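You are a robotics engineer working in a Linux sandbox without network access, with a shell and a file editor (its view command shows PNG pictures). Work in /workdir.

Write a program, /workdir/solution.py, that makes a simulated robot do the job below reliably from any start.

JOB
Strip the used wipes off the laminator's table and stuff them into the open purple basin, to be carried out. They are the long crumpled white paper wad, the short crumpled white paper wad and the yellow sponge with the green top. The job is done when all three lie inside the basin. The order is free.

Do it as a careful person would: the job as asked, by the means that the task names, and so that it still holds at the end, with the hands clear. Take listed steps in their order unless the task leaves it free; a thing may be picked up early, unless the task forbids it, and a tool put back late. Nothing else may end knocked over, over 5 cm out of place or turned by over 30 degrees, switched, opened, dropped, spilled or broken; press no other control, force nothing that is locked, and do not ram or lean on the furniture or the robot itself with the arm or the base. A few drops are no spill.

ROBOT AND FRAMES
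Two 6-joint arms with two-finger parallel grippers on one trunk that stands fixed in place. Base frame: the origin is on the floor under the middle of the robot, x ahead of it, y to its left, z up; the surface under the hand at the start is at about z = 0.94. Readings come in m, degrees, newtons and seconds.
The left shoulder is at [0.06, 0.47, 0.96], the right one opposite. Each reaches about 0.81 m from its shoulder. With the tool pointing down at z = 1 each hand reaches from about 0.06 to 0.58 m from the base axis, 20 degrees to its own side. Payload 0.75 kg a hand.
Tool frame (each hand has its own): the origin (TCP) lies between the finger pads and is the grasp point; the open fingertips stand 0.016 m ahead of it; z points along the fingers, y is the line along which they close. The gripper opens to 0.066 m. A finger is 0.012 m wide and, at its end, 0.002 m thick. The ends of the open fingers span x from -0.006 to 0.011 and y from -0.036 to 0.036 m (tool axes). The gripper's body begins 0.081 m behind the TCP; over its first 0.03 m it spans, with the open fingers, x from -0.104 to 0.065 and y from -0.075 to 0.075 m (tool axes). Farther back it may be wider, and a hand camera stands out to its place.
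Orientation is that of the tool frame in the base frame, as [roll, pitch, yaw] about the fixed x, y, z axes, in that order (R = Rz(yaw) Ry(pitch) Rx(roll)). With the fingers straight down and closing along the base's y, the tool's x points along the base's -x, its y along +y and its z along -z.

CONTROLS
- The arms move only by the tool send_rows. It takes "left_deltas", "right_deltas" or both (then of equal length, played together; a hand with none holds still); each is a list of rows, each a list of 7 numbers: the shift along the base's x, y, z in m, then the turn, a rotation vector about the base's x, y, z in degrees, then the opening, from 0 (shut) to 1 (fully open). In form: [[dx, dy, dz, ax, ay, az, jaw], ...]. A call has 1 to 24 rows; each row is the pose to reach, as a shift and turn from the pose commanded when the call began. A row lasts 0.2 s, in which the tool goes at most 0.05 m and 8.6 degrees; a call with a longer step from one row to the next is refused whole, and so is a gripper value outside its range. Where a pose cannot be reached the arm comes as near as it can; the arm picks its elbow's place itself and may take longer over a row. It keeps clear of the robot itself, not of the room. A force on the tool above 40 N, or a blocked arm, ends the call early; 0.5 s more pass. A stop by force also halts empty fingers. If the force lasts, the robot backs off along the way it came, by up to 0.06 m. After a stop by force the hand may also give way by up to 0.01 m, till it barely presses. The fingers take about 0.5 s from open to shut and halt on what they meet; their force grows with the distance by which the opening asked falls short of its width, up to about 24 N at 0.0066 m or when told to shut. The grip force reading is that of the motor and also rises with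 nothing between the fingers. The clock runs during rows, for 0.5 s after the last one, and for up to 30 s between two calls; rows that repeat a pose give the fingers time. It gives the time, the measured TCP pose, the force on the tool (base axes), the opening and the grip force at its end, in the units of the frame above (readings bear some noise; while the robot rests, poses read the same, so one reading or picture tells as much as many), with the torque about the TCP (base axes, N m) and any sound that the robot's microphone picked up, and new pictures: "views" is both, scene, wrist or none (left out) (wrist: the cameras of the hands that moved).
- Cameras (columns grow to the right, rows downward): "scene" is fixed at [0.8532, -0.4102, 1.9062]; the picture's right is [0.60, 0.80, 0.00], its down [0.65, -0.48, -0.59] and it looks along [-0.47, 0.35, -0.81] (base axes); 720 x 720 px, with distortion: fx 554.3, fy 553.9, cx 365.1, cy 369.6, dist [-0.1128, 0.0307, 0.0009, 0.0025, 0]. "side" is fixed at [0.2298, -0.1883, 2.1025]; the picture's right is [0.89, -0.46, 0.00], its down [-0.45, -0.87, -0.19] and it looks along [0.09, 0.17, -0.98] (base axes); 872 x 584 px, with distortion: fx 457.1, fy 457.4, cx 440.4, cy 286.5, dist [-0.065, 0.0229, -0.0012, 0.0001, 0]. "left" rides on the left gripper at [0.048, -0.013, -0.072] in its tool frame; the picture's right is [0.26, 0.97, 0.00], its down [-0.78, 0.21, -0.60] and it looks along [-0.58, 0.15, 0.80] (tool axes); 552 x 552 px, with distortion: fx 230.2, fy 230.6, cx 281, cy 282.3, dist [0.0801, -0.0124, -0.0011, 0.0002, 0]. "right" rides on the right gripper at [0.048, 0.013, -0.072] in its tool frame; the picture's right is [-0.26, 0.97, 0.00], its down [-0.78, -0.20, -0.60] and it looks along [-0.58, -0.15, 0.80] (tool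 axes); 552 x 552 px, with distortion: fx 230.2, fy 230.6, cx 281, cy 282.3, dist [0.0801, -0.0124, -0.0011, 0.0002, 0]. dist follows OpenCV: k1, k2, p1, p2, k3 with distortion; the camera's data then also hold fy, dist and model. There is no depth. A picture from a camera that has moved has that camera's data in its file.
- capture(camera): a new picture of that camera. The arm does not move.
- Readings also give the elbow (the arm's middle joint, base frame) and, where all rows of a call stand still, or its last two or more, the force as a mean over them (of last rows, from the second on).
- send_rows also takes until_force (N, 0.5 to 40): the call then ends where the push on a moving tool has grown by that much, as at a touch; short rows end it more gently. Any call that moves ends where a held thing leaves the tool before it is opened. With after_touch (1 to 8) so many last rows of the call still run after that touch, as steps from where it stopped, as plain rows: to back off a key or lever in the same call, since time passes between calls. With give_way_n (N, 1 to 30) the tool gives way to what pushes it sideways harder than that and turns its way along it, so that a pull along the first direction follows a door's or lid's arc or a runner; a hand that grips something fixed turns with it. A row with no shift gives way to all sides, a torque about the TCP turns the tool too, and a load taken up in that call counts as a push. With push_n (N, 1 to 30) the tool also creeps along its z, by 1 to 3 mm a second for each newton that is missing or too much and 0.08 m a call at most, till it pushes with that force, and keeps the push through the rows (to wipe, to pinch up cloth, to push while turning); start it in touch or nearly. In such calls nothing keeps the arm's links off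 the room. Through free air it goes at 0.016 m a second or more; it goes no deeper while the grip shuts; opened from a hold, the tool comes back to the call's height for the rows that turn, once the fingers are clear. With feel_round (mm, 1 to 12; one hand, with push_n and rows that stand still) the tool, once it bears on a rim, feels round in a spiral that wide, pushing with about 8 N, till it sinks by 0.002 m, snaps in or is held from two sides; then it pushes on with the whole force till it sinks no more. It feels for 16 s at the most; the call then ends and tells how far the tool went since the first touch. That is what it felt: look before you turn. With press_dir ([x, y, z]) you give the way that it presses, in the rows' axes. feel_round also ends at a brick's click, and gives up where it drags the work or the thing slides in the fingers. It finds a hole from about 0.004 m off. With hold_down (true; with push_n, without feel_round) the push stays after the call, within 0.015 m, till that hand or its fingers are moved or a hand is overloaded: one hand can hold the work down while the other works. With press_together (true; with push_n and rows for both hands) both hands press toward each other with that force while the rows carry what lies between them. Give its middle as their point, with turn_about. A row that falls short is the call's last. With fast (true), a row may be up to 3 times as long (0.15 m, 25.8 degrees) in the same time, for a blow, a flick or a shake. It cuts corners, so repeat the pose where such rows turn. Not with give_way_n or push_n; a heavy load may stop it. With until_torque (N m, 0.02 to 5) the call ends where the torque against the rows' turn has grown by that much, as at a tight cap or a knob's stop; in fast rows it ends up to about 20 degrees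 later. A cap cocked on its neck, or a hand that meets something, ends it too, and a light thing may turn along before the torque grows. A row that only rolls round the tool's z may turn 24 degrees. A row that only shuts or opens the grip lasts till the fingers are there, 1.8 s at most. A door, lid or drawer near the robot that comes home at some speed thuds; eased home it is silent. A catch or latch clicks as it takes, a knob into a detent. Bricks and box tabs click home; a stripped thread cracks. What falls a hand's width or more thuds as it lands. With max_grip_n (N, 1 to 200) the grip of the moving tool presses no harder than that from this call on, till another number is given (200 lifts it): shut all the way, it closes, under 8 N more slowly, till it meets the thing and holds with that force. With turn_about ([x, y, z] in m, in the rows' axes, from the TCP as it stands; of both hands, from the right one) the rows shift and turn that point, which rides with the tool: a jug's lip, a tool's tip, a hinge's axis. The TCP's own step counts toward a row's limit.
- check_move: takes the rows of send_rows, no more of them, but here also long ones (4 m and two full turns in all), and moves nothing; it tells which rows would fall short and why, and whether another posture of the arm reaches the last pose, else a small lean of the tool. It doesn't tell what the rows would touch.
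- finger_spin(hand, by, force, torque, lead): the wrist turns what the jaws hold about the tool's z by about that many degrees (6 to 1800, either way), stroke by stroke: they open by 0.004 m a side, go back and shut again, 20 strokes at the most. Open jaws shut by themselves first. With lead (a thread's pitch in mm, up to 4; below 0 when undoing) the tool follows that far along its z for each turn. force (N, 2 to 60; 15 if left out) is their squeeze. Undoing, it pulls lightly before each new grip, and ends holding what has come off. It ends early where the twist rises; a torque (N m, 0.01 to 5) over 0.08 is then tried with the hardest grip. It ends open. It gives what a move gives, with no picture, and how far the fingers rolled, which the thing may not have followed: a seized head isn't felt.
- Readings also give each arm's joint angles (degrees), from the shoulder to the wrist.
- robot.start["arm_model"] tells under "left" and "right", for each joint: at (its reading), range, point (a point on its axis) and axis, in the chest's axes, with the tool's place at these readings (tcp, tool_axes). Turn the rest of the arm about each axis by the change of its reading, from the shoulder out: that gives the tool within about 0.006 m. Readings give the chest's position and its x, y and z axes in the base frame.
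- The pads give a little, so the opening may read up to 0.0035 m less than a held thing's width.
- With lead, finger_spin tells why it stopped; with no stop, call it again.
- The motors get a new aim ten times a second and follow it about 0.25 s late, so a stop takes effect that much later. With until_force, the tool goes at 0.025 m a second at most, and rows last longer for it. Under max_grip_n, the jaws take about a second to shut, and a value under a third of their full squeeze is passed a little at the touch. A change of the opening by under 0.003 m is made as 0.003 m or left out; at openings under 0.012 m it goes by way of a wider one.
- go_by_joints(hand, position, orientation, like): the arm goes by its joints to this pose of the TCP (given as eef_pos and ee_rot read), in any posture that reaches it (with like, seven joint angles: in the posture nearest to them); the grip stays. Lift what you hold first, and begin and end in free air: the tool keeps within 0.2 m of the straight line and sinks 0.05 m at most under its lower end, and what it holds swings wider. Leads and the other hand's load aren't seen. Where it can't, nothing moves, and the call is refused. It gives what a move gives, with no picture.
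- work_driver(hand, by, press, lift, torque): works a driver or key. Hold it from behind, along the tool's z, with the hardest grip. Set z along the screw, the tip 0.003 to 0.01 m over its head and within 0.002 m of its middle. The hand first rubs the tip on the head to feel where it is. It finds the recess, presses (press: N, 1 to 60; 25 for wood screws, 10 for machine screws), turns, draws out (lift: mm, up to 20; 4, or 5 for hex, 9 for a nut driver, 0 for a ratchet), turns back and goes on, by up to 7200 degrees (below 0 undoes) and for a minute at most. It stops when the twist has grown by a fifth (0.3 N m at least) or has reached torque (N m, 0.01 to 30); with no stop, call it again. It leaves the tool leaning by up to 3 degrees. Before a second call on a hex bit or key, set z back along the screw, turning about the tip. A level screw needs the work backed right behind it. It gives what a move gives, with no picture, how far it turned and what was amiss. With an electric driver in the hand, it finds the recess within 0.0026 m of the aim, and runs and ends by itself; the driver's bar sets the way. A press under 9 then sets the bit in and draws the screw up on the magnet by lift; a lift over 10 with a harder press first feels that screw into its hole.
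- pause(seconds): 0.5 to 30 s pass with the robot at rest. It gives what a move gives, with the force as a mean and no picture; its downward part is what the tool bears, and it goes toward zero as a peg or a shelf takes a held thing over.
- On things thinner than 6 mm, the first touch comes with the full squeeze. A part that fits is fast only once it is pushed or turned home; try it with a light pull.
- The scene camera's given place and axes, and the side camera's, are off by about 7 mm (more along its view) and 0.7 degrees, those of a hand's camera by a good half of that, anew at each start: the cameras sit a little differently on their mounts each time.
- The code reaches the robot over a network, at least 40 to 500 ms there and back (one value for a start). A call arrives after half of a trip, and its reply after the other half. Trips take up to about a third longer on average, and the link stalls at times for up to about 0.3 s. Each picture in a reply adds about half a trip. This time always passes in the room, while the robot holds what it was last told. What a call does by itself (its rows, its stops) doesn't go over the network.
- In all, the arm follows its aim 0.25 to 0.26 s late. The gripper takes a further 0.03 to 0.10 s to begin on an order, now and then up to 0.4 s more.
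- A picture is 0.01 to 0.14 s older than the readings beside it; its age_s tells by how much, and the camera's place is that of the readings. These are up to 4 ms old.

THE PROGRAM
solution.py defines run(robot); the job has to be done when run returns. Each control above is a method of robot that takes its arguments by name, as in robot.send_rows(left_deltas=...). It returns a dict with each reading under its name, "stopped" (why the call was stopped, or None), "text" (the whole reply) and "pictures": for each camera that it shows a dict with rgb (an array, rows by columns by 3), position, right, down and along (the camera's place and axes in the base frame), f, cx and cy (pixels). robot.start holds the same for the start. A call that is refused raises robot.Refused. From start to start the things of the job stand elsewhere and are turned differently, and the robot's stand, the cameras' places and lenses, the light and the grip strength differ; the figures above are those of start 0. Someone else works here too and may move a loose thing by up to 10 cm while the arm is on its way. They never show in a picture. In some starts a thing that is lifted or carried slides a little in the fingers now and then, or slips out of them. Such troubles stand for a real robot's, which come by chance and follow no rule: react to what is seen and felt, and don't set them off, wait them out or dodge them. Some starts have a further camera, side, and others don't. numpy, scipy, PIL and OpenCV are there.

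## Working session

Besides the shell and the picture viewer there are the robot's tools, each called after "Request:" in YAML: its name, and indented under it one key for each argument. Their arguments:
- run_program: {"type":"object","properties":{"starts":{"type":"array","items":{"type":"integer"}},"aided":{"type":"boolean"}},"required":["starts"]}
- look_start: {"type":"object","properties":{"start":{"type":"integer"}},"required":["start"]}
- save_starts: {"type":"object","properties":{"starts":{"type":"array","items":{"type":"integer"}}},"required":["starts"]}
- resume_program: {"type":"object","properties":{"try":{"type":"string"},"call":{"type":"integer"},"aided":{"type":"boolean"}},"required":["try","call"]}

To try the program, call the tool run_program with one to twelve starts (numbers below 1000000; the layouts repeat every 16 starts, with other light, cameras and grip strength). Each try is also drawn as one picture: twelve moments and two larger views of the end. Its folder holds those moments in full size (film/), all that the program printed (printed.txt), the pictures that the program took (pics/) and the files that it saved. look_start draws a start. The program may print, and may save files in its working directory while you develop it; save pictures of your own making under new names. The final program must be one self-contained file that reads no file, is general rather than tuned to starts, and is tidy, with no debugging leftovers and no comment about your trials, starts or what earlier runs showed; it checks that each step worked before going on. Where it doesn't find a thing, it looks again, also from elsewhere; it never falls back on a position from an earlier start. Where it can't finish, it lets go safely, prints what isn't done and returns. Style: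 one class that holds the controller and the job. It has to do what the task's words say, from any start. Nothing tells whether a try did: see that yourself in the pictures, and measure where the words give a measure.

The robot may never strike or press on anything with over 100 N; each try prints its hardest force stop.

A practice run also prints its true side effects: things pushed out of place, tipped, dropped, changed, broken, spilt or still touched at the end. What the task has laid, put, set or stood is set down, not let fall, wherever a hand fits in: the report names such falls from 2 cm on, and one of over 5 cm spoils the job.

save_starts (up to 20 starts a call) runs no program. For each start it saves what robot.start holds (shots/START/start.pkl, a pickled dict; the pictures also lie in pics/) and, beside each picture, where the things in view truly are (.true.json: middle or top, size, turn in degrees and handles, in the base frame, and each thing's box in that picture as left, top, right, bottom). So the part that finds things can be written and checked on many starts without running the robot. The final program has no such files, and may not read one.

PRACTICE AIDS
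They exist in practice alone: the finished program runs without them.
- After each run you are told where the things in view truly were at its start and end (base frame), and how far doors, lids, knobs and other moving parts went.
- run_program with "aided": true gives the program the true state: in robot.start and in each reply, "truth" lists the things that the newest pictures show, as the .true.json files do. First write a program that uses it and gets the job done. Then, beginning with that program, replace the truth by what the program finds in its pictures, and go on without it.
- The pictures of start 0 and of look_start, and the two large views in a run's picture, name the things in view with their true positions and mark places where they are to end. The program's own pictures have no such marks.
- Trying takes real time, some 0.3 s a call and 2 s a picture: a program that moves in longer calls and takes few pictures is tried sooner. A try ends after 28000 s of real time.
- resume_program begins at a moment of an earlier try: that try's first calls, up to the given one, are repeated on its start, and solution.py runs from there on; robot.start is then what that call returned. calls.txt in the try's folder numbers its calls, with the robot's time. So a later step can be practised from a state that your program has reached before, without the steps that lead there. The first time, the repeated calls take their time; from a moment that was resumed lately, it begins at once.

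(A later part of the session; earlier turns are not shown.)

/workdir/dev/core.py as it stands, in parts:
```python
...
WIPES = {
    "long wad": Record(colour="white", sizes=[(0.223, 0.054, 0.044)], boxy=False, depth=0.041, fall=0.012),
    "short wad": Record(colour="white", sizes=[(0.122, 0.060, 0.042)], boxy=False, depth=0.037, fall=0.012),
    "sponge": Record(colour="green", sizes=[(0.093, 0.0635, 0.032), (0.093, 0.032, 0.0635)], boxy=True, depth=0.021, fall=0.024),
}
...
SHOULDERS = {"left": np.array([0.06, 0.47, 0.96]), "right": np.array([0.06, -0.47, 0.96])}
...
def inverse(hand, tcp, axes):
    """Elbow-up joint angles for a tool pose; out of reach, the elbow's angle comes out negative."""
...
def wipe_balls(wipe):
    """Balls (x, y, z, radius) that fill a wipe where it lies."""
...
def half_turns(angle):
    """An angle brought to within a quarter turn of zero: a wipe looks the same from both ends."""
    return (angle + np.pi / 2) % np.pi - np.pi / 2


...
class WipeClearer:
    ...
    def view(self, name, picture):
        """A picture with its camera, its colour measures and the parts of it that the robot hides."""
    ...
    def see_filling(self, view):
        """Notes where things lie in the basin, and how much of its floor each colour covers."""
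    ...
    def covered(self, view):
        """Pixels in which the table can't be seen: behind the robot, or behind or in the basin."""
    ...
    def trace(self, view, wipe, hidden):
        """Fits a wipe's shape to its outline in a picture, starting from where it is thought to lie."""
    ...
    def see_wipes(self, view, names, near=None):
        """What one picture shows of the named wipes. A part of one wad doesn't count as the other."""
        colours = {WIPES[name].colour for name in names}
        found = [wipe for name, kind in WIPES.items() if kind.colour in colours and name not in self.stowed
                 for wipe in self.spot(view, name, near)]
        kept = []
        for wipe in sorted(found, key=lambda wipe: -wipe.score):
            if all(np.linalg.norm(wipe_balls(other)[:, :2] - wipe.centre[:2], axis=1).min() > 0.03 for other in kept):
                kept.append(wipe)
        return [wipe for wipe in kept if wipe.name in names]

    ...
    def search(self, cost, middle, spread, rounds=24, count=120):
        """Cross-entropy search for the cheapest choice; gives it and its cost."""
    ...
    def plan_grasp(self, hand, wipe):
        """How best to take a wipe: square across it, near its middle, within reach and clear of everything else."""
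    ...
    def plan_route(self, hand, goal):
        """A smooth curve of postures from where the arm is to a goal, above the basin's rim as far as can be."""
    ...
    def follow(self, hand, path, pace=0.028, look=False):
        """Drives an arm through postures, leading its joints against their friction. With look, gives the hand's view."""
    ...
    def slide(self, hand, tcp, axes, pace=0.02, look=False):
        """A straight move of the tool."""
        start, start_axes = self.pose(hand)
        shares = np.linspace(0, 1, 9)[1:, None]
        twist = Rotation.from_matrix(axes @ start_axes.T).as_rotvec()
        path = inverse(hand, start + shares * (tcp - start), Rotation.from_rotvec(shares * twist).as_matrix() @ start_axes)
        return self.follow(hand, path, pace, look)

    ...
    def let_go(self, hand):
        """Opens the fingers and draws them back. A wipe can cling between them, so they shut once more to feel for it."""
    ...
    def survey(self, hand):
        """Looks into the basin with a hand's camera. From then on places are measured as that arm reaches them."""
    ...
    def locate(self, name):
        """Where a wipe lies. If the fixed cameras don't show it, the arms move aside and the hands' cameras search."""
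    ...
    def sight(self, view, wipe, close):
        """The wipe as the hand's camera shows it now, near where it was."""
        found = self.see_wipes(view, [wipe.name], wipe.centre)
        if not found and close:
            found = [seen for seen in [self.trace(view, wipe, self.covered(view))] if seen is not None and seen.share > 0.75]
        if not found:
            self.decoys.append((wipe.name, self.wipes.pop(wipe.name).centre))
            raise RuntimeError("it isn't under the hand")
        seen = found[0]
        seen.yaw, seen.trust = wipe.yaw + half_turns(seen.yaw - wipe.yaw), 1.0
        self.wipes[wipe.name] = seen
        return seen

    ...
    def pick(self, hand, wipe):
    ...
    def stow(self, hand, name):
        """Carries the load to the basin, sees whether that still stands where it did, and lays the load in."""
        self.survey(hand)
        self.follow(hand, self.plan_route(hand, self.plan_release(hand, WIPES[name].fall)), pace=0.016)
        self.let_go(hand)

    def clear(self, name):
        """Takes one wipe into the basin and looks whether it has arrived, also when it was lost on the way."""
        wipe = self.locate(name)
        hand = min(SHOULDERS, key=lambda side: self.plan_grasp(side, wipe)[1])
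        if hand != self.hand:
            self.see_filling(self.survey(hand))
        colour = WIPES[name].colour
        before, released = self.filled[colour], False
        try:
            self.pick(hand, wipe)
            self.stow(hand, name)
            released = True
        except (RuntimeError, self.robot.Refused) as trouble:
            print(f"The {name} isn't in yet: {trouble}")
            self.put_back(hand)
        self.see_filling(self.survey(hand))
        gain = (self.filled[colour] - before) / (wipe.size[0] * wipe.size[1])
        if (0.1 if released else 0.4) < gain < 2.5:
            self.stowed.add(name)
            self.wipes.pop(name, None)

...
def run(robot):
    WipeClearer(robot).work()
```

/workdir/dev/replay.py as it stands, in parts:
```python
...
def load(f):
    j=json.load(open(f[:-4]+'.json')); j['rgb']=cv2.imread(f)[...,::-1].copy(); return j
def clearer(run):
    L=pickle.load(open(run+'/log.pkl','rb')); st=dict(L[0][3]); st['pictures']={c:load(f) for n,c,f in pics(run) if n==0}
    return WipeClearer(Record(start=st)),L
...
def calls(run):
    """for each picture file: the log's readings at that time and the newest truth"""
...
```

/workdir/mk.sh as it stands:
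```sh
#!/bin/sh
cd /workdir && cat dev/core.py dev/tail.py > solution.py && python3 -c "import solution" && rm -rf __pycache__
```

```bash
cd /workdir && cat dev/tail.py && cat dev/replay.py && cat dev/sum.py && ls runs
```

```text
# ---- development logging (not part of the final program)
import pickle, time, traceback, sys
np.set_printoptions(precision=3, suppress=True, linewidth=220)
class Spy:
    def __init__(s, robot):
        s.r = robot; s.start = robot.start; s.Refused = robot.Refused; s.log = []; s.n = 0; s.truth = {}; s.clock = 0
        s.f = open('dbg.txt', 'w'); s.keep('start', {}, robot.start)
    def say(s, *a):
        print(f'[{s.n:3d} {s.clock:5.1f}]', *a, file=s.f, flush=True)
    def keep(s, name, k, r):
        s.clock = r.get('clock', s.clock)
        s.log.append((s.n, name, k, {a: b for a, b in r.items() if a != 'pictures'}))
        for t in r.get('truth') or []:
            n = {'sponge': 'sponge', 'purple plastic basin': 'basin'}.get(t['name'])
            if t['name'] == 'crumpled paper wad': n = 'long wad' if max(t['size']) > .18 else 'short wad'
            if n:
                t = dict(t); t['n'] = s.n
                if n == 'sponge' and 'corners' in t:
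                    c = np.array(t['corners']); a = c[1] - c[0]; b = c[2] - c[1]
                    if np.linalg.norm(a) < np.linalg.norm(b): a = b
                    t['yaw'] = np.degrees(np.arctan2(a[1], a[0]))
                s.truth[n] = t
        if r.get('stopped'): s.say('STOP', r['stopped'], r.get('left_wrist_force'), r.get('right_wrist_force'))
        for line in r.get('text', '').split('\n'):
            if any(w in line.lower() for w in ('sound', 'thud', 'heard', 'reach')): s.say('TEXT', line[:200])
    def __getattr__(s, name):
        def call(**k):
            try: r = getattr(s.r, name)(**k)
            except s.Refused as e: s.say('REFUSED', name, e); raise
            s.n += 1; s.keep(name, k, r); return r
        return call
def mm(v): return np.round(np.array(v) * 1000).astype(int)
class Dev(WipeClearer):
    def say(s, *a): s.robot.say(*a)
    def err(s, w):
        t = s.robot.truth.get(w.name)
        return '' if t is None else f"err {mm(w.centre - t['centre'])} {np.degrees(half_turns(w.yaw - np.radians(t.get('yaw') or 0))):.0f}"
    def see_basin(s, v):
        b = super().see_basin(v); t = s.robot.truth.get('basin')
        if b is None: s.say('basin', v.name, None)
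        elif v.name in SHOULDERS or s.basin is None: s.say('basin', v.name, b.foot, 'lean', np.degrees(b.lean).round(1), f'w {b.weight:.2f}', '' if t is None else f"err {mm(b.foot - [*t['centre'][:2], .94])}")
        return b
    def note_basin(s, v):
        b = s.basin; r = super().note_basin(v)
        if r and b is not None: s.say('BASIN MOVED', b, s.basin)
        return r
    def measure_lens(s, v):
        r = super().measure_lens(v); s.say('lens', v.name, None if r is None else (r * 1000).round(1)); return r
    def note_wipes(s, v):
        super().note_wipes(v); s.say('wipes', *[f"{n} {w.centre[:2]} {np.degrees(w.yaw):.0f} t{w.trust:.2f} {s.err(w)};" for n, w in s.wipes.items()], 'pile', s.pile)
    def sight(s, v, w, *a):
        r = super().sight(v, w, *a)
        s.say('sight', r.name, r.centre, f'{np.degrees(r.yaw):.0f} c{r.contrast:.2f} sh{r.share:.2f} w{r.size[1]} lean', np.degrees(r.lean).round(1), s.err(r), 'in tool', mm((r.centre - v.tcp) @ v.tool)); return r
    def see_filling(s, v):
        r = super().see_filling(v); s.say('filled', {k: round(x * 1e4) for k, x in s.filled.items()}, len(s.filling)); return r
    def line_up(s, h, w):
        w, c = super().line_up(h, w); s.say('grasp', h, mm(c[0]), np.degrees(c[1:]).round()); return w, c
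    def follow(s, h, path, pace=0.028, look=False):
        n = s.robot.n; r = super().follow(h, path, pace, look)
        if VERBOSE: s.say('  move', h, s.pose(h)[0], 'off', mm(s.pose(h)[0] - forward(h, path[-1])[0]), np.degrees(s.joints(h) - path[-1]).round(1), 'el', int(np.degrees(path[:, 2].min())), 'F', int(np.linalg.norm(s.reply[h + '_wrist_force'])))
        return r
    def held(s, h, tag):
        if 'truth' not in s.robot.start: return
        s.robot.capture(camera=h); tcp, axes = s.pose(h); t = s.robot.truth.get(s.name); b = s.robot.truth['basin']
        s.say(tag, s.name, 'true', t['centre'], 'yaw', t.get('yaw'), 'tilt', t.get('tilt'), t.get('foot_top_z'), 'in tool', mm((t['centre'] - tcp) @ axes), 'model', '' if s.arms[h].load is None else mm(s.arms[h].load[:, :3].mean(0)), 'basin', b['centre'][:2], b.get('yaw'))
    def set_jaws(s, h, o):
        k = getattr(s, 'fresh', True); s.fresh = False
        if k: s.held(h, 'before jaws')
        super().set_jaws(h, o); s.say('jaws', o, s.reply[h + '_opening'], s.reply[h + '_grip_force'])
        if k: s.held(h, 'after jaws')
    def let_go(s, h): s.fresh = True; super().let_go(h); s.fresh = True
    def plan_release(s, h, *a):
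        s.held(h, 'gate'); q = super().plan_release(h, *a); g = s.gaps(h, q); k = len(s.arms[h].load)
        s.say('release', 'o', s.reply[h + '_opening'], 'low', mm(g.table[-k:].min()), 'mid', mm(g.table[-k:].mean()), 'hand', mm(g.walls[:-k].min()), 'load', mm(g.walls[-k:].min())); return q
    def clear(s, name):
        s.name = name; s.say('=====', name)
        try: return super().clear(name)
        finally: s.say('stowed', s.stowed)
VERBOSE = True
def run(robot):
    spy = Spy(robot); t0 = time.process_time()
    import builtins
    globals()['print'] = lambda *a, **k: (builtins.print(*a, **k), None if 'file' in k else spy.say('PRINT', *a))[0]
    try: Dev(spy).work()
    except Exception: spy.say(traceback.format_exc()); raise
    finally:
        spy.say('cpu', round(time.process_time() - t0)); pickle.dump(spy.log, open('log.pkl', 'wb'))
import pickle,sys,json,glob,os; sys.path.insert(0,'dev')
from core import *
np.set_printoptions(precision=3,suppress=True,linewidth=200)
def pics(run):
    """(call number, camera, png) of each picture the program took"""
    return [(int(os.path.basename(f).split('_')[0]),os.path.basename(f)[:-4].split('_')[1],f) for f in sorted(glob.glob(run+'/pics/*.png'),key=lambda f:int(os.path.basename(f).split('_')[0]))]
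def load(f):
    j=json.load(open(f[:-4]+'.json')); j['rgb']=cv2.imread(f)[...,::-1].copy(); return j
def clearer(run):
    L=pickle.load(open(run+'/log.pkl','rb')); st=dict(L[0][3]); st['pictures']={c:load(f) for n,c,f in pics(run) if n==0}
    return WipeClearer(Record(start=st)),L
def montage(files,out='/tmp/m.png',size=330,cols=5):
    ims=[]
    for f in files:
        im=cv2.imread(f) if isinstance(f,str) else f
        k=size/max(im.shape[:2]); im=cv2.resize(im,None,fx=k,fy=k,interpolation=cv2.INTER_AREA); im=np.pad(im,((0,size-im.shape[0]),(0,size-im.shape[1]),(0,0)))
        if isinstance(f,str): cv2.putText(im,'/'.join(f.split('/')[1::2])[:-4],(3,13),0,.42,(0,255,255),1)
        ims.append(im)
    cols=min(cols,len(ims))
    while len(ims)%cols: ims.append(ims[0]*0)
    cv2.imwrite(out,np.vstack([np.hstack(ims[i:i+cols]) for i in range(0,len(ims),cols)]))
def calls(run):
    """for each picture file: the log's readings at that time and the newest truth"""
    L=pickle.load(open(run+'/log.pkl','rb')); P=[p for p in pics(run) if p[0]>0]; out=[]; last=L[0][3]; i=0; other=dict(last)
    for n,name,k,r in L[1:]:
        if name=='capture':
            assert P[i][1]==k['camera']; out.append(Record(n=n,cam=k['camera'],file=P[i][2],reply=last,truth=r.get('truth'))); i+=1
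        else: last=r
    return out
import sys,re,glob
for d in sorted(glob.glob('runs/%s_start*'%sys.argv[1])):
    L=open(d+'/dbg.txt').read().split('\n'); print('##',d[5:])
    pat=sys.argv[2] if len(sys.argv)>2 else r'STOP|PRINT (?!All)|MOVED|Trace|Error|REFUSED|TEXT|None$'
    for l in L:
        if re.search(pat,l): print(' ',l[:200])
    print('  jaws',' '.join(m.group(1)[2:5] for l in L for m in [re.search(r'\] jaws 0 (\S+)',l)] if m),'| sights',sum('] sight' in l for l in L),'| fill',' '.join('%s/%s'%m.groups() for l in L for m in [re.search(r"'white': (\d+), 'green': (\d+)",l)] if m))
004_start0
005_start0
006_start0
007_start3
007_start4
007_start5
008_start1
008_start4
008_start5
008_start9
009_start1007
009_start108
009_start20
009_start205
009_start302
009_start36
```

```bash
cd /workdir && python3 dev/sum.py 009 && grep -n "sight\|=====\|jaws 0\|PRINT" runs/009_start20/dbg.txt | head -60; ls runs/009_start20
```

```text
## 009_start1007
  jaws 041 0 047 0 024 0 | sights 9 | fill 0/0 85/0 134/0 167/0 94/105
## 009_start108
  jaws 041 0 048 0 028 0 | sights 12 | fill 0/0 101/0 170/0 177/0 122/100
## 009_start20
  [ 18  27.5] STOP stopped in row 5 (left hand): the held thing left the tool; the commanded pose is now the measured one [-1.6, 0.1, -1.0] [0.2, 0.2, 0.2]
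  [ 19  29.2] PRINT The long wad isn't in yet: it slipped out of the fingers
  [107 174.8] PRINT The sponge isn't in yet: the fingers shut on nothing
  [133 213.3] PRINT The sponge isn't in yet: the fingers shut on nothing
  [159 251.7] PRINT The sponge isn't in yet: the fingers shut on nothing
  [201 313.5] PRINT The sponge isn't in yet: the fingers shut on nothing
  [227 351.7] PRINT The sponge isn't in yet: the fingers shut on nothing
  [253 391.1] PRINT The sponge isn't in yet: the fingers shut on nothing
  [262 410.4] PRINT Not done, not seen in the basin: sponge
  jaws 037 0 037 0 043 0 0 0 0 0 0 0 000 001 0 0 0 0 | sights 45 | fill 0/0 0/0 88/0 148/0 168/0 170/0 168/0 171/0 170/0 171/0 169/0
## 009_start205
  jaws 038 0 047 0 026 0 | sights 10 | fill 0/0 94/0 157/0 160/0 139/80
## 009_start302
  [  9  12.2] PRINT The long wad isn't in yet: it isn't under the hand
  [ 20  27.9] PRINT The long wad isn't in yet: it isn't under the hand
  jaws 048 0 028 0 038 0 | sights 9 | fill 0/0 0/0 0/0 60/0 66/0 69/84 98/48 177/46
## 009_start36
  [ 18  25.1] STOP stopped in row 6 (left hand): the held thing left the tool; the commanded pose is now the measured one [11.2, -1.6, 4.1] [0.6, -0.7, -0.5]
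  [ 19  26.7] PRINT The long wad isn't in yet: it slipped out of the fingers
  jaws 039 0 039 0 047 0 027 0 | sights 13 | fill 0/0 0/0 101/0 158/0 178/0 193/58
1:[  0   0.0] ===== long wad
10:[  9  12.3] sight long wad [0.696 0.351 0.962] 93 c1.18 sh0.94 w0.054 lean [-0. -0.] err [-7 -6  0] 5 in tool [-19  -1 171]
12:[ 11  15.7] sight long wad [0.696 0.35  0.962] 95 c0.97 sh0.92 w0.054 lean [-0. -0.] err [-7 -7  0] 7 in tool [ -5  -3 112]
14:[ 13  18.0] sight long wad [0.696 0.35  0.962] 95 c0.95 sh0.94 w0.054 lean [-0. -0.] err [-7 -7  0] 7 in tool [-5 -1 94]
18:[ 16  25.1] jaws 0 0.0371 12.3
21:[ 19  29.2] PRINT The long wad isn't in yet: it slipped out of the fingers
26:[ 24  37.4] jaws 0 0.0 3.4
32:[ 27  43.8] ===== long wad
35:[ 33  51.5] sight long wad [0.699 0.355 0.962] 109 c1.14 sh0.89 w0.054 lean [-0. -0.] err [-7 -4  0] 4 in tool [-16 -13 176]
37:[ 35  54.9] sight long wad [0.701 0.353 0.962] 111 c0.82 sh0.96 w0.054 lean [-0. -0.] err [-5 -6  0] 6 in tool [-15  -4 113]
39:[ 37  57.2] sight long wad [0.702 0.351 0.962] 110 c0.83 sh0.95 w0.054 lean [-0. -0.] err [-4 -8  0] 5 in tool [-14  -3  91]
43:[ 40  64.9] jaws 0 0.0374 13.0
55:[ 53  87.2] jaws 0 0.0 0.0
61:[ 56  92.4] ===== short wad
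64:[ 62  99.7] sight short wad [0.452 0.334 0.961] 129 c1.20 sh1.00 w0.06 lean [-0. -0.] err [-9 -3  0] 4 in tool [ -1  -7 159]
66:[ 64 103.0] sight short wad [0.454 0.336 0.961] 129 c1.24 sh1.00 w0.06 lean [-0. -0.] err [-7 -1  0] 4 in tool [-5  1 94]
68:[ 66 105.4] sight short wad [0.455 0.338 0.961] 129 c1.11 sh0.99 w0.06 lean [-0. -0.] err [-6  1  0] 4 in tool [-5  0 57]
72:[ 69 112.1] jaws 0 0.0438 12.9
84:[ 82 134.0] jaws 0 0.0 3.4
90:[ 85 139.8] ===== sponge
98:[ 95 157.2] sight sponge [ 0.428 -0.389  0.958] 158 c0.72 sh1.00 w0.0635 lean [0.9 0.5] err [ 5 -6  2] -1 in tool [ -7  -3 170]
100:[ 97 160.6] sight sponge [ 0.424 -0.384  0.957] 159 c0.65 sh1.00 w0.0635 lean [2.1 1.2] err [ 1 -1  1] 0 in tool [  1   4 101]
102:[ 99 163.1] sight sponge [ 0.411 -0.374  0.974] 169 c0.47 sh0.55 w0.032 lean [-6.   8.5] err [-12   9  18] 10 in tool [ 8  6 28]
104:[101 165.6] sight sponge [ 0.423 -0.385  0.957] 159 c0.56 sh1.00 w0.0635 lean [1.5 1.2] err [ 0 -2  1] 0 in tool [-12  -9  92]
106:[103 168.1] sight sponge [ 0.409 -0.373  0.976] 166 c0.47 sh0.54 w0.032 lean [-8.9  7.3] err [-14  10  20] 7 in tool [ 7  7 25]
110:[106 174.8] jaws 0 0.0 3.7
112:[107 174.8] PRINT The sponge isn't in yet: the fingers shut on nothing
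117:[112 183.2] jaws 0 0.0 4.4
123:[115 189.2] ===== sponge
126:[121 195.7] sight sponge [ 0.43  -0.391  0.957] 158 c0.72 sh1.00 w0.0635 lean [1.  0.3] err [ 7 -8  1] -1 in tool [-17  -9 210]
128:[123 199.4] sight sponge [ 0.424 -0.384  0.957] 159 c0.67 sh1.00 w0.0635 lean [1.8 1.1] err [ 1 -1  1] 0 in tool [  4   3 100]
130:[125 201.8] sight sponge [ 0.41  -0.374  0.976] 165 c0.48 sh0.58 w0.032 lean [-9.5  8.6] err [-13   9  20] 6 in tool [ 7  5 26]
132:[127 204.3] sight sponge [ 0.424 -0.385  0.957] 159 c0.56 sh1.00 w0.0635 lean [1.5 1.1] err [ 1 -2  1] 0 in tool [-12  -7  93]
134:[129 206.8] sight sponge [ 0.41  -0.372  0.976] 165 c0.46 sh0.54 w0.032 lean [-8.3  8.3] err [-13  11  20] 7 in tool [ 7  7 23]
138:[132 213.3] jaws 0 0.0 2.5
140:[133 213.3] PRINT The sponge isn't in yet: the fingers shut on nothing
145:[138 221.8] jaws 0 0.0 18.6
151:[141 227.8] ===== sponge
154:[147 234.0] sight sponge [ 0.431 -0.391  0.957] 158 c0.73 sh1.00 w0.0635 lean [0.9 0. ] err [ 8 -8  1] -1 in tool [-17 -10 210]
156:[149 237.7] sight sponge [ 0.424 -0.386  0.958] 158 c0.68 sh1.00 w0.0635 lean [1.3 1.2] err [ 1 -3  2] -0 in tool [  5   4 100]
158:[151 240.1] sight sponge [ 0.41  -0.374  0.977] 163 c0.49 sh0.61 w0.032 lean [-12.1   8.1] err [-13   9  21] 4 in tool [ 7  5 25]
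160:[153 242.6] sight sponge [ 0.423 -0.385  0.957] 159 c0.57 sh1.00 w0.0635 lean [1.4 1.3] err [ 0 -2  1] 0 in tool [-12  -8  96]
162:[155 245.1] sight sponge [ 0.41  -0.372  0.974] 169 c0.49 sh0.53 w0.032 lean [-4.8  6.1] err [-13  11  18] 11 in tool [ 7  7 26]
166:[158 251.7] jaws 0 0.0 19.0
168:[159 251.7] PRINT The sponge isn't in yet: the fingers shut on nothing
173:[164 260.3] jaws 0 0.0 0.0
179:[167 266.3] ===== sponge
182:[173 272.5] sight sponge [ 0.43  -0.394  0.957] 158 c0.72 sh1.00 w0.0635 lean [0.2 0.3] err [  7 -11   1] -1 in tool [-18 -13 207]
184:[175 276.2] sight sponge [ 0.424 -0.385  0.957] 159 c0.68 sh1.00 w0.0635 lean [1.9 1.1] err [ 1 -2  1] 0 in tool [ 5  5 98]
186:[177 278.6] sight sponge [ 0.41  -0.374  0.976] 165 c0.48 sh0.57 w0.032 lean [-9.4  8.2] err [-13   9  20] 7 in tool [ 7  5 26]
188:[179 281.1] sight sponge [ 0.424 -0.384  0.957] 159 c0.55 sh1.00 w0.0635 lean [1.6 1.2] err [ 1 -1  1] 0 in tool [-11  -9  94]
190:[181 283.6] sight sponge [ 0.403 -0.392  0.958] 70 c0.46 sh0.55 w0.0635 lean [0.3 2.4] err [-20  -9   2] -89 in tool [ 11 -14  42]
192:[185 289.6] sight sponge [ 0.424 -0.375  0.955] 158 c0.73 sh1.00 w0.0635 lean [ 6.2 -1.5] err [ 1  8 -1] -0 in tool [-26 -14 172]
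194:[189 296.3] sight sponge [ 0.429 -0.386  0.958] 158 c0.71 sh1.00 w0.0635 lean [2.1 0.1] err [ 6 -3  2] -1 in tool [-13  -8 166]
196:[191 299.7] sight sponge [ 0.424 -0.385  0.958] 159 c0.67 sh1.00 w0.0635 lean [1.4 1. ] err [ 1 -2  2] 0 in tool [  2  -2 101]
198:[193 302.1] sight sponge [ 0.41  -0.374  0.976] 166 c0.49 sh0.57 w0.032 lean [-9.3  9.1] err [-13   9  20] 7 in tool [ 6  6 26]
200:[195 304.6] sight sponge [ 0.424 -0.384  0.957] 159 c0.55 sh1.00 w0.0635 lean [1.8 1.1] err [ 1 -1  1] 0 in tool [-12  -9  93]
202:[197 307.1] sight sponge [ 0.411 -0.374  0.975] 167 c0.46 sh0.58 w0.032 lean [-5.5 11.3] err [-12   9  19] 9 in tool [ 6  7 24]
206:[200 313.5] jaws 0 0.0003 0.0
208:[201 313.5] PRINT The sponge isn't in yet: the fingers shut on nothing
calls.txt
dbg.txt
film
film.png
log.pkl
pics
printed.txt
solution.py
```

View /workdir/start0/pics/000_scene.png

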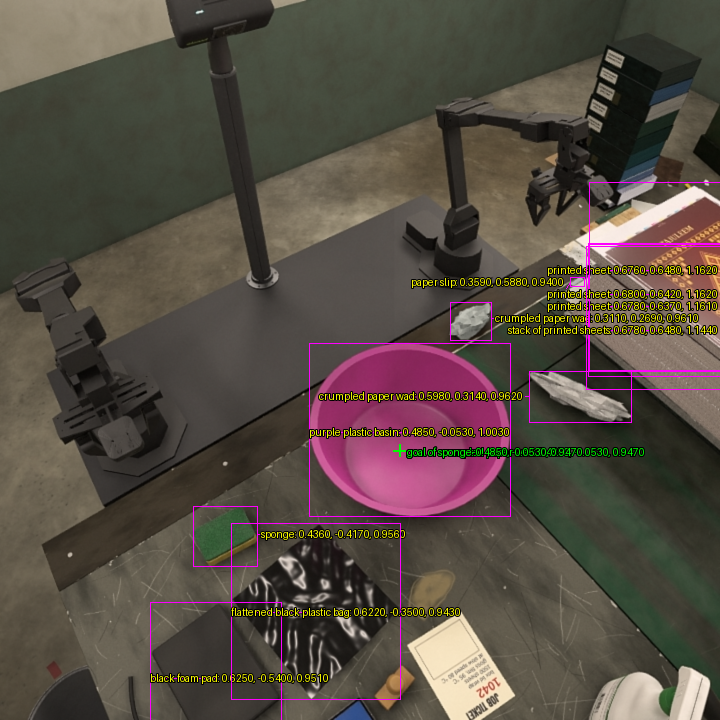

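```bash
cd /workdir && python3 - <<'E'
import re
s=open('dev/core.py').read()
s=s.replace('''        for wipe in sorted(found, key=lambda wipe: -wipe.score):
            if all(np.linalg.norm(wipe_balls(other)''','''        for wipe in sorted(found, key=lambda wipe: -wipe.score * (1.6 if wipe.name in names else 1)):
            if all(np.linalg.norm(wipe_balls(other)''')
old=s[s.index('        found = self.see_wipes(view, [wipe.name], wipe.centre)'):s.index('        seen.yaw, seen.trust =')]
new='''        found = self.see_wipes(view, [wipe.name], wipe.centre)[:1]
        if close:
            found = [seen for seen in found + [self.trace(view, wipe, self.covered(view))] if seen is not None and seen.share > 0.7]
        if not found:
            self.decoys.append((wipe.name, self.wipes.pop(wipe.name).centre))
            raise RuntimeError("it isn't under the hand")
        seen = max(found, key=lambda seen: seen.share + 0.08 * (seen is found[0]))
'''
s=s.replace(old,new)
open('dev/core.py','w').write(s)
E
cat > dev/t_sight.py <<'E'
import sys; sys.path.insert(0,'dev')
from replay import *
import re
from multiprocessing import Pool
def one(run):
    out=[]
    c,L=clearer(run); D=open(run+'/dbg.txt').read().split('\n'); C={x.n:x for x in calls(run)}
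    name=None; prev=None
    for i,l in enumerate(D):
        m=re.match(r'\[\s*(\d+)\s+[\d.]+\] (.*)',l)
        if not m: continue
        n=int(m.group(1)); t=m.group(2)
        if t.startswith('====='): name=t[6:]; prev=None
        if t.startswith('stowed'): c.stowed=set(re.findall(r"'(.*?)'",t))
        if t.startswith('wipes'): c.pile=np.array([float(x) for x in re.search(r'pile \[(.*?)\]',t).group(1).split()])
        if t.startswith('lens') and 'None' not in t: c.arms[t.split()[1]].lens_shift=np.array([float(x) for x in re.search(r'\[(.*?)\]',t).group(1).split()])/1000
        if t.startswith('sight') or 'under the hand' in t:
            k=max(k for k in C if k<=n and C[k].cam in SHOULDERS); x=C[k]; c.reply=x.reply
            T=[q for q in x.truth if q['name']=='sponge' and name=='sponge' or q['name']=='crumpled paper wad' and name==('long wad' if max(q['size'])>.18 else 'short wad')]
            if not T: out.append(f'{run} {k} no truth'); continue
            T=T[0]; yaw=np.radians(T.get('yaw') or 0)
            if name=='sponge':
                cc=np.array(T['corners']); a=cc[1]-cc[0]; b=cc[2]-cc[1]; a=a if np.linalg.norm(a)>np.linalg.norm(b) else b; yaw=np.arctan2(a[1],a[0])
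            v=c.view(x.cam,load(x.file)); close=prev is not None
            w=prev if close else Record(name=name,boxy=WIPES[name].boxy,size=WIPES[name].sizes[0],centre=np.array(T['centre'])+[.008,-.008,0],yaw=yaw)
            c.wipes[name]=w
            try:
                r=c.sight(v,w,close); prev=r
                out.append(f"{run[5:]} {k} {name} {'close' if close else 'first'} err {np.round((r.centre-T['centre'])*1000)} {np.degrees(half_turns(r.yaw-yaw)):.0f} sh {r.share:.2f} w {r.size[1]} {'TRACE' if close and r.contrast==w.contrast else ''}")
            except RuntimeError as e: out.append(f'{run} {k} {name} FAIL'); prev=None
    return out
if __name__=='__main__':
    with Pool(8) as p:
        for o in p.map(one,sys.argv[1:]): print('\n'.join(o))
E
nproc; python3 dev/t_sight.py runs/009* runs/008* > /tmp/o.txt; wc -l /tmp/o.txt; grep -E "FAIL|TRACE|no truth|sh 0\.[0-7]|w 0.032" /tmp/o.txt; grep start302 /tmp/o.txt
```

```text
2
139 /tmp/o.txt
009_start108 15 long wad close err [-4.  4. -0.] 5 sh 0.79 w 0.054 
009_start20 99 sponge close err [ 0. -0.  1.] 0 sh 1.00 w 0.0635 TRACE
009_start20 103 sponge close err [0. 0. 1.] 0 sh 1.00 w 0.0635 TRACE
009_start20 125 sponge close err [ 1. -1.  1.] 0 sh 1.00 w 0.0635 TRACE
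009_start20 129 sponge close err [ 0. -0.  1.] 0 sh 1.00 w 0.0635 TRACE
009_start20 151 sponge close err [ 1. -1.  1.] 0 sh 1.00 w 0.0635 TRACE
009_start20 155 sponge close err [ 0. -0.  1.] 0 sh 1.00 w 0.0635 TRACE
009_start20 177 sponge close err [ 1. -1.  1.] 0 sh 1.00 w 0.0635 TRACE
009_start20 181 sponge close err [ 0. -0.  1.] 0 sh 1.00 w 0.0635 TRACE
009_start20 193 sponge close err [ 0. -1.  1.] 0 sh 1.00 w 0.0635 TRACE
009_start20 197 sponge close err [-0. -0.  1.] 0 sh 1.00 w 0.0635 TRACE
009_start20 219 sponge close err [ 1. -0.  1.] 0 sh 1.00 w 0.0635 TRACE
009_start20 223 sponge close err [0. 0. 1.] 1 sh 1.00 w 0.0635 TRACE
009_start20 245 sponge close err [ 1. -0.  1.] 0 sh 1.00 w 0.0635 TRACE
009_start20 249 sponge close err [ 0. -0.  1.] 0 sh 1.00 w 0.0635 TRACE
009_start302 98 long wad close err [-7. -5. -0.] -5 sh 0.79 w 0.054 
009_start302 100 long wad close err [-5. -8. -0.] -6 sh 0.75 w 0.054 
runs/008_start1 7 no truth
runs/008_start1 9 no truth
runs/008_start1 11 no truth
runs/008_start1 21 no truth
runs/008_start1 23 no truth
runs/008_start1 25 no truth
runs/008_start1 41 no truth
runs/008_start1 43 no truth
runs/008_start1 45 no truth
runs/008_start4 7 no truth
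runs/008_start4 9 no truth
runs/008_start4 11 no truth
runs/008_start4 20 no truth
runs/008_start4 22 no truth
runs/008_start4 24 no truth
runs/008_start4 26 no truth
runs/008_start4 41 no truth
runs/008_start4 43 no truth
runs/008_start4 45 no truth
runs/008_start5 7 no truth
runs/008_start5 9 no truth
runs/008_start5 11 no truth
runs/008_start5 20 no truth
runs/008_start5 22 no truth
runs/008_start5 24 no truth
runs/008_start5 26 no truth
runs/008_start5 42 no truth
runs/008_start5 44 no truth
runs/008_start5 46 no truth
runs/008_start9 7 no truth
runs/008_start9 9 no truth
runs/008_start9 11 no truth
runs/008_start9 20 no truth
runs/008_start9 22 no truth
runs/008_start9 24 no truth
runs/008_start9 38 no truth
runs/008_start9 40 no truth
runs/008_start9 42 no truth
runs/008_start9 44 no truth
009_start302 7 long wad first err [-8.  1. -0.] -3 sh 0.85 w 0.054 
009_start302 18 long wad first err [-8.  1. -0.] -4 sh 0.85 w 0.054 
009_start302 29 short wad first err [ 3. 10.  0.] 2 sh 0.90 w 0.06 
009_start302 33 short wad close err [ 1.  6. -0.] 1 sh 1.00 w 0.06 
009_start302 35 short wad close err [-0.  4. -0.] 0 sh 1.00 w 0.06 
009_start302 62 sponge first err [ 5.  5. -3.] -1 sh 1.00 w 0.0635 
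009_start302 66 sponge close err [ 1.  1. -4.] 0 sh 1.00 w 0.0635 
009_start302 68 sponge close err [-1. -1. -5.] 1 sh 1.00 w 0.0635 
009_start302 94 long wad first err [-8.  1. -0.] -3 sh 0.85 w 0.054 
009_start302 98 long wad close err [-7. -5. -0.] -5 sh 0.79 w 0.054 
009_start302 100 long wad close err [-5. -8. -0.] -6 sh 0.75 w 0.054 
```

```bash
cd /workdir && python3 - <<'E'
s=open('dev/core.py').read()
old=s[s.index('        found = self.see_wipes(view, [wipe.name], wipe.centre)[:1]'):s.index('        seen.yaw, seen.trust =')]
new='''        found = self.see_wipes(view, [wipe.name], wipe.centre)[:1]
        followed = self.trace(view, wipe, self.covered(view)) if close else None
        if followed is not None and followed.share > (found[0].share + 0.08 if found else 0.7):
            found = [followed]
        if not found:
            self.decoys.append((wipe.name, self.wipes.pop(wipe.name).centre))
            raise RuntimeError("it isn't under the hand")
        seen = found[0]
'''
s=s.replace(old,new)

old=s[s.index('    def clear(self, name):'):s.index('def run(robot):')]
new='''    def transfer(self, hand, wipe):
        self.pick(hand, wipe)
        self.stow(hand, wipe.name)

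    def put_back(self, hand):
        """Sets what a hand holds down where it was picked up."""
        tcp, axes = self.arms[hand].pickup
        self.follow(hand, self.plan_route(hand, inverse(hand, tcp - 0.1 * axes[:, 2], axes)))
        self.slide(hand, tcp + [0, 0, 0.005], axes, pace=0.012)

    def clear(self, name):
        """Takes one wipe into the basin and looks whether it has arrived, also when it was lost on the way."""
        wipe = self.locate(name)
        hand = min(SHOULDERS, key=lambda side: self.plan_grasp(side, wipe)[1])
        if hand != self.hand:
            self.see_filling(self.survey(hand))
        colour = WIPES[name].colour
        before = self.filled[colour]
        released = self.attempt(f"Moving the {name}", self.transfer, hand, wipe)
        if not released:
            for _ in range(2):
                if self.arms[hand].load is None or self.attempt(f"Putting the {name} back", self.put_back, hand):
                    break
            self.let_go(hand)
        self.see_filling(self.survey(hand))
        gain = (self.filled[colour] - before) / (wipe.size[0] * wipe.size[1])
        if (0.1 if released else 0.4) < gain < 2.5:
            self.stowed.add(name)
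            self.wipes.pop(name, None)

    def attempt(self, what, step, *arguments):
        """Runs a step and tells whether it went through."""
        try:
            step(*arguments)
        except (RuntimeError, self.robot.Refused) as trouble:
            print(f"{what} broke off: {trouble}")
            return False
        return True

    def work(self):
        tries = dict.fromkeys(WIPES, 0)
        while todo := [name for name in WIPES if name not in self.stowed and tries[name] < 6]:
            name = min(todo, key=lambda name: tries[name] // 2)
            tries[name] += 1
            self.attempt(f"Clearing the {name}", self.clear, name)
        for _ in range(2):
            self.attempt("Parking the arm", self.park)
        left = [name for name in WIPES if name not in self.stowed]
        print("Not done, not seen in the basin: " + ", ".join(left) if left else "All three wipes lie in the basin.")


'''
s=s.replace(old,new)
open('dev/core.py','w').write(s)
E
./mk.sh; for d in shots/*; do ls $d/pics | grep -c side.png; done | sort | uniq -c
```

```text
     56 1
```

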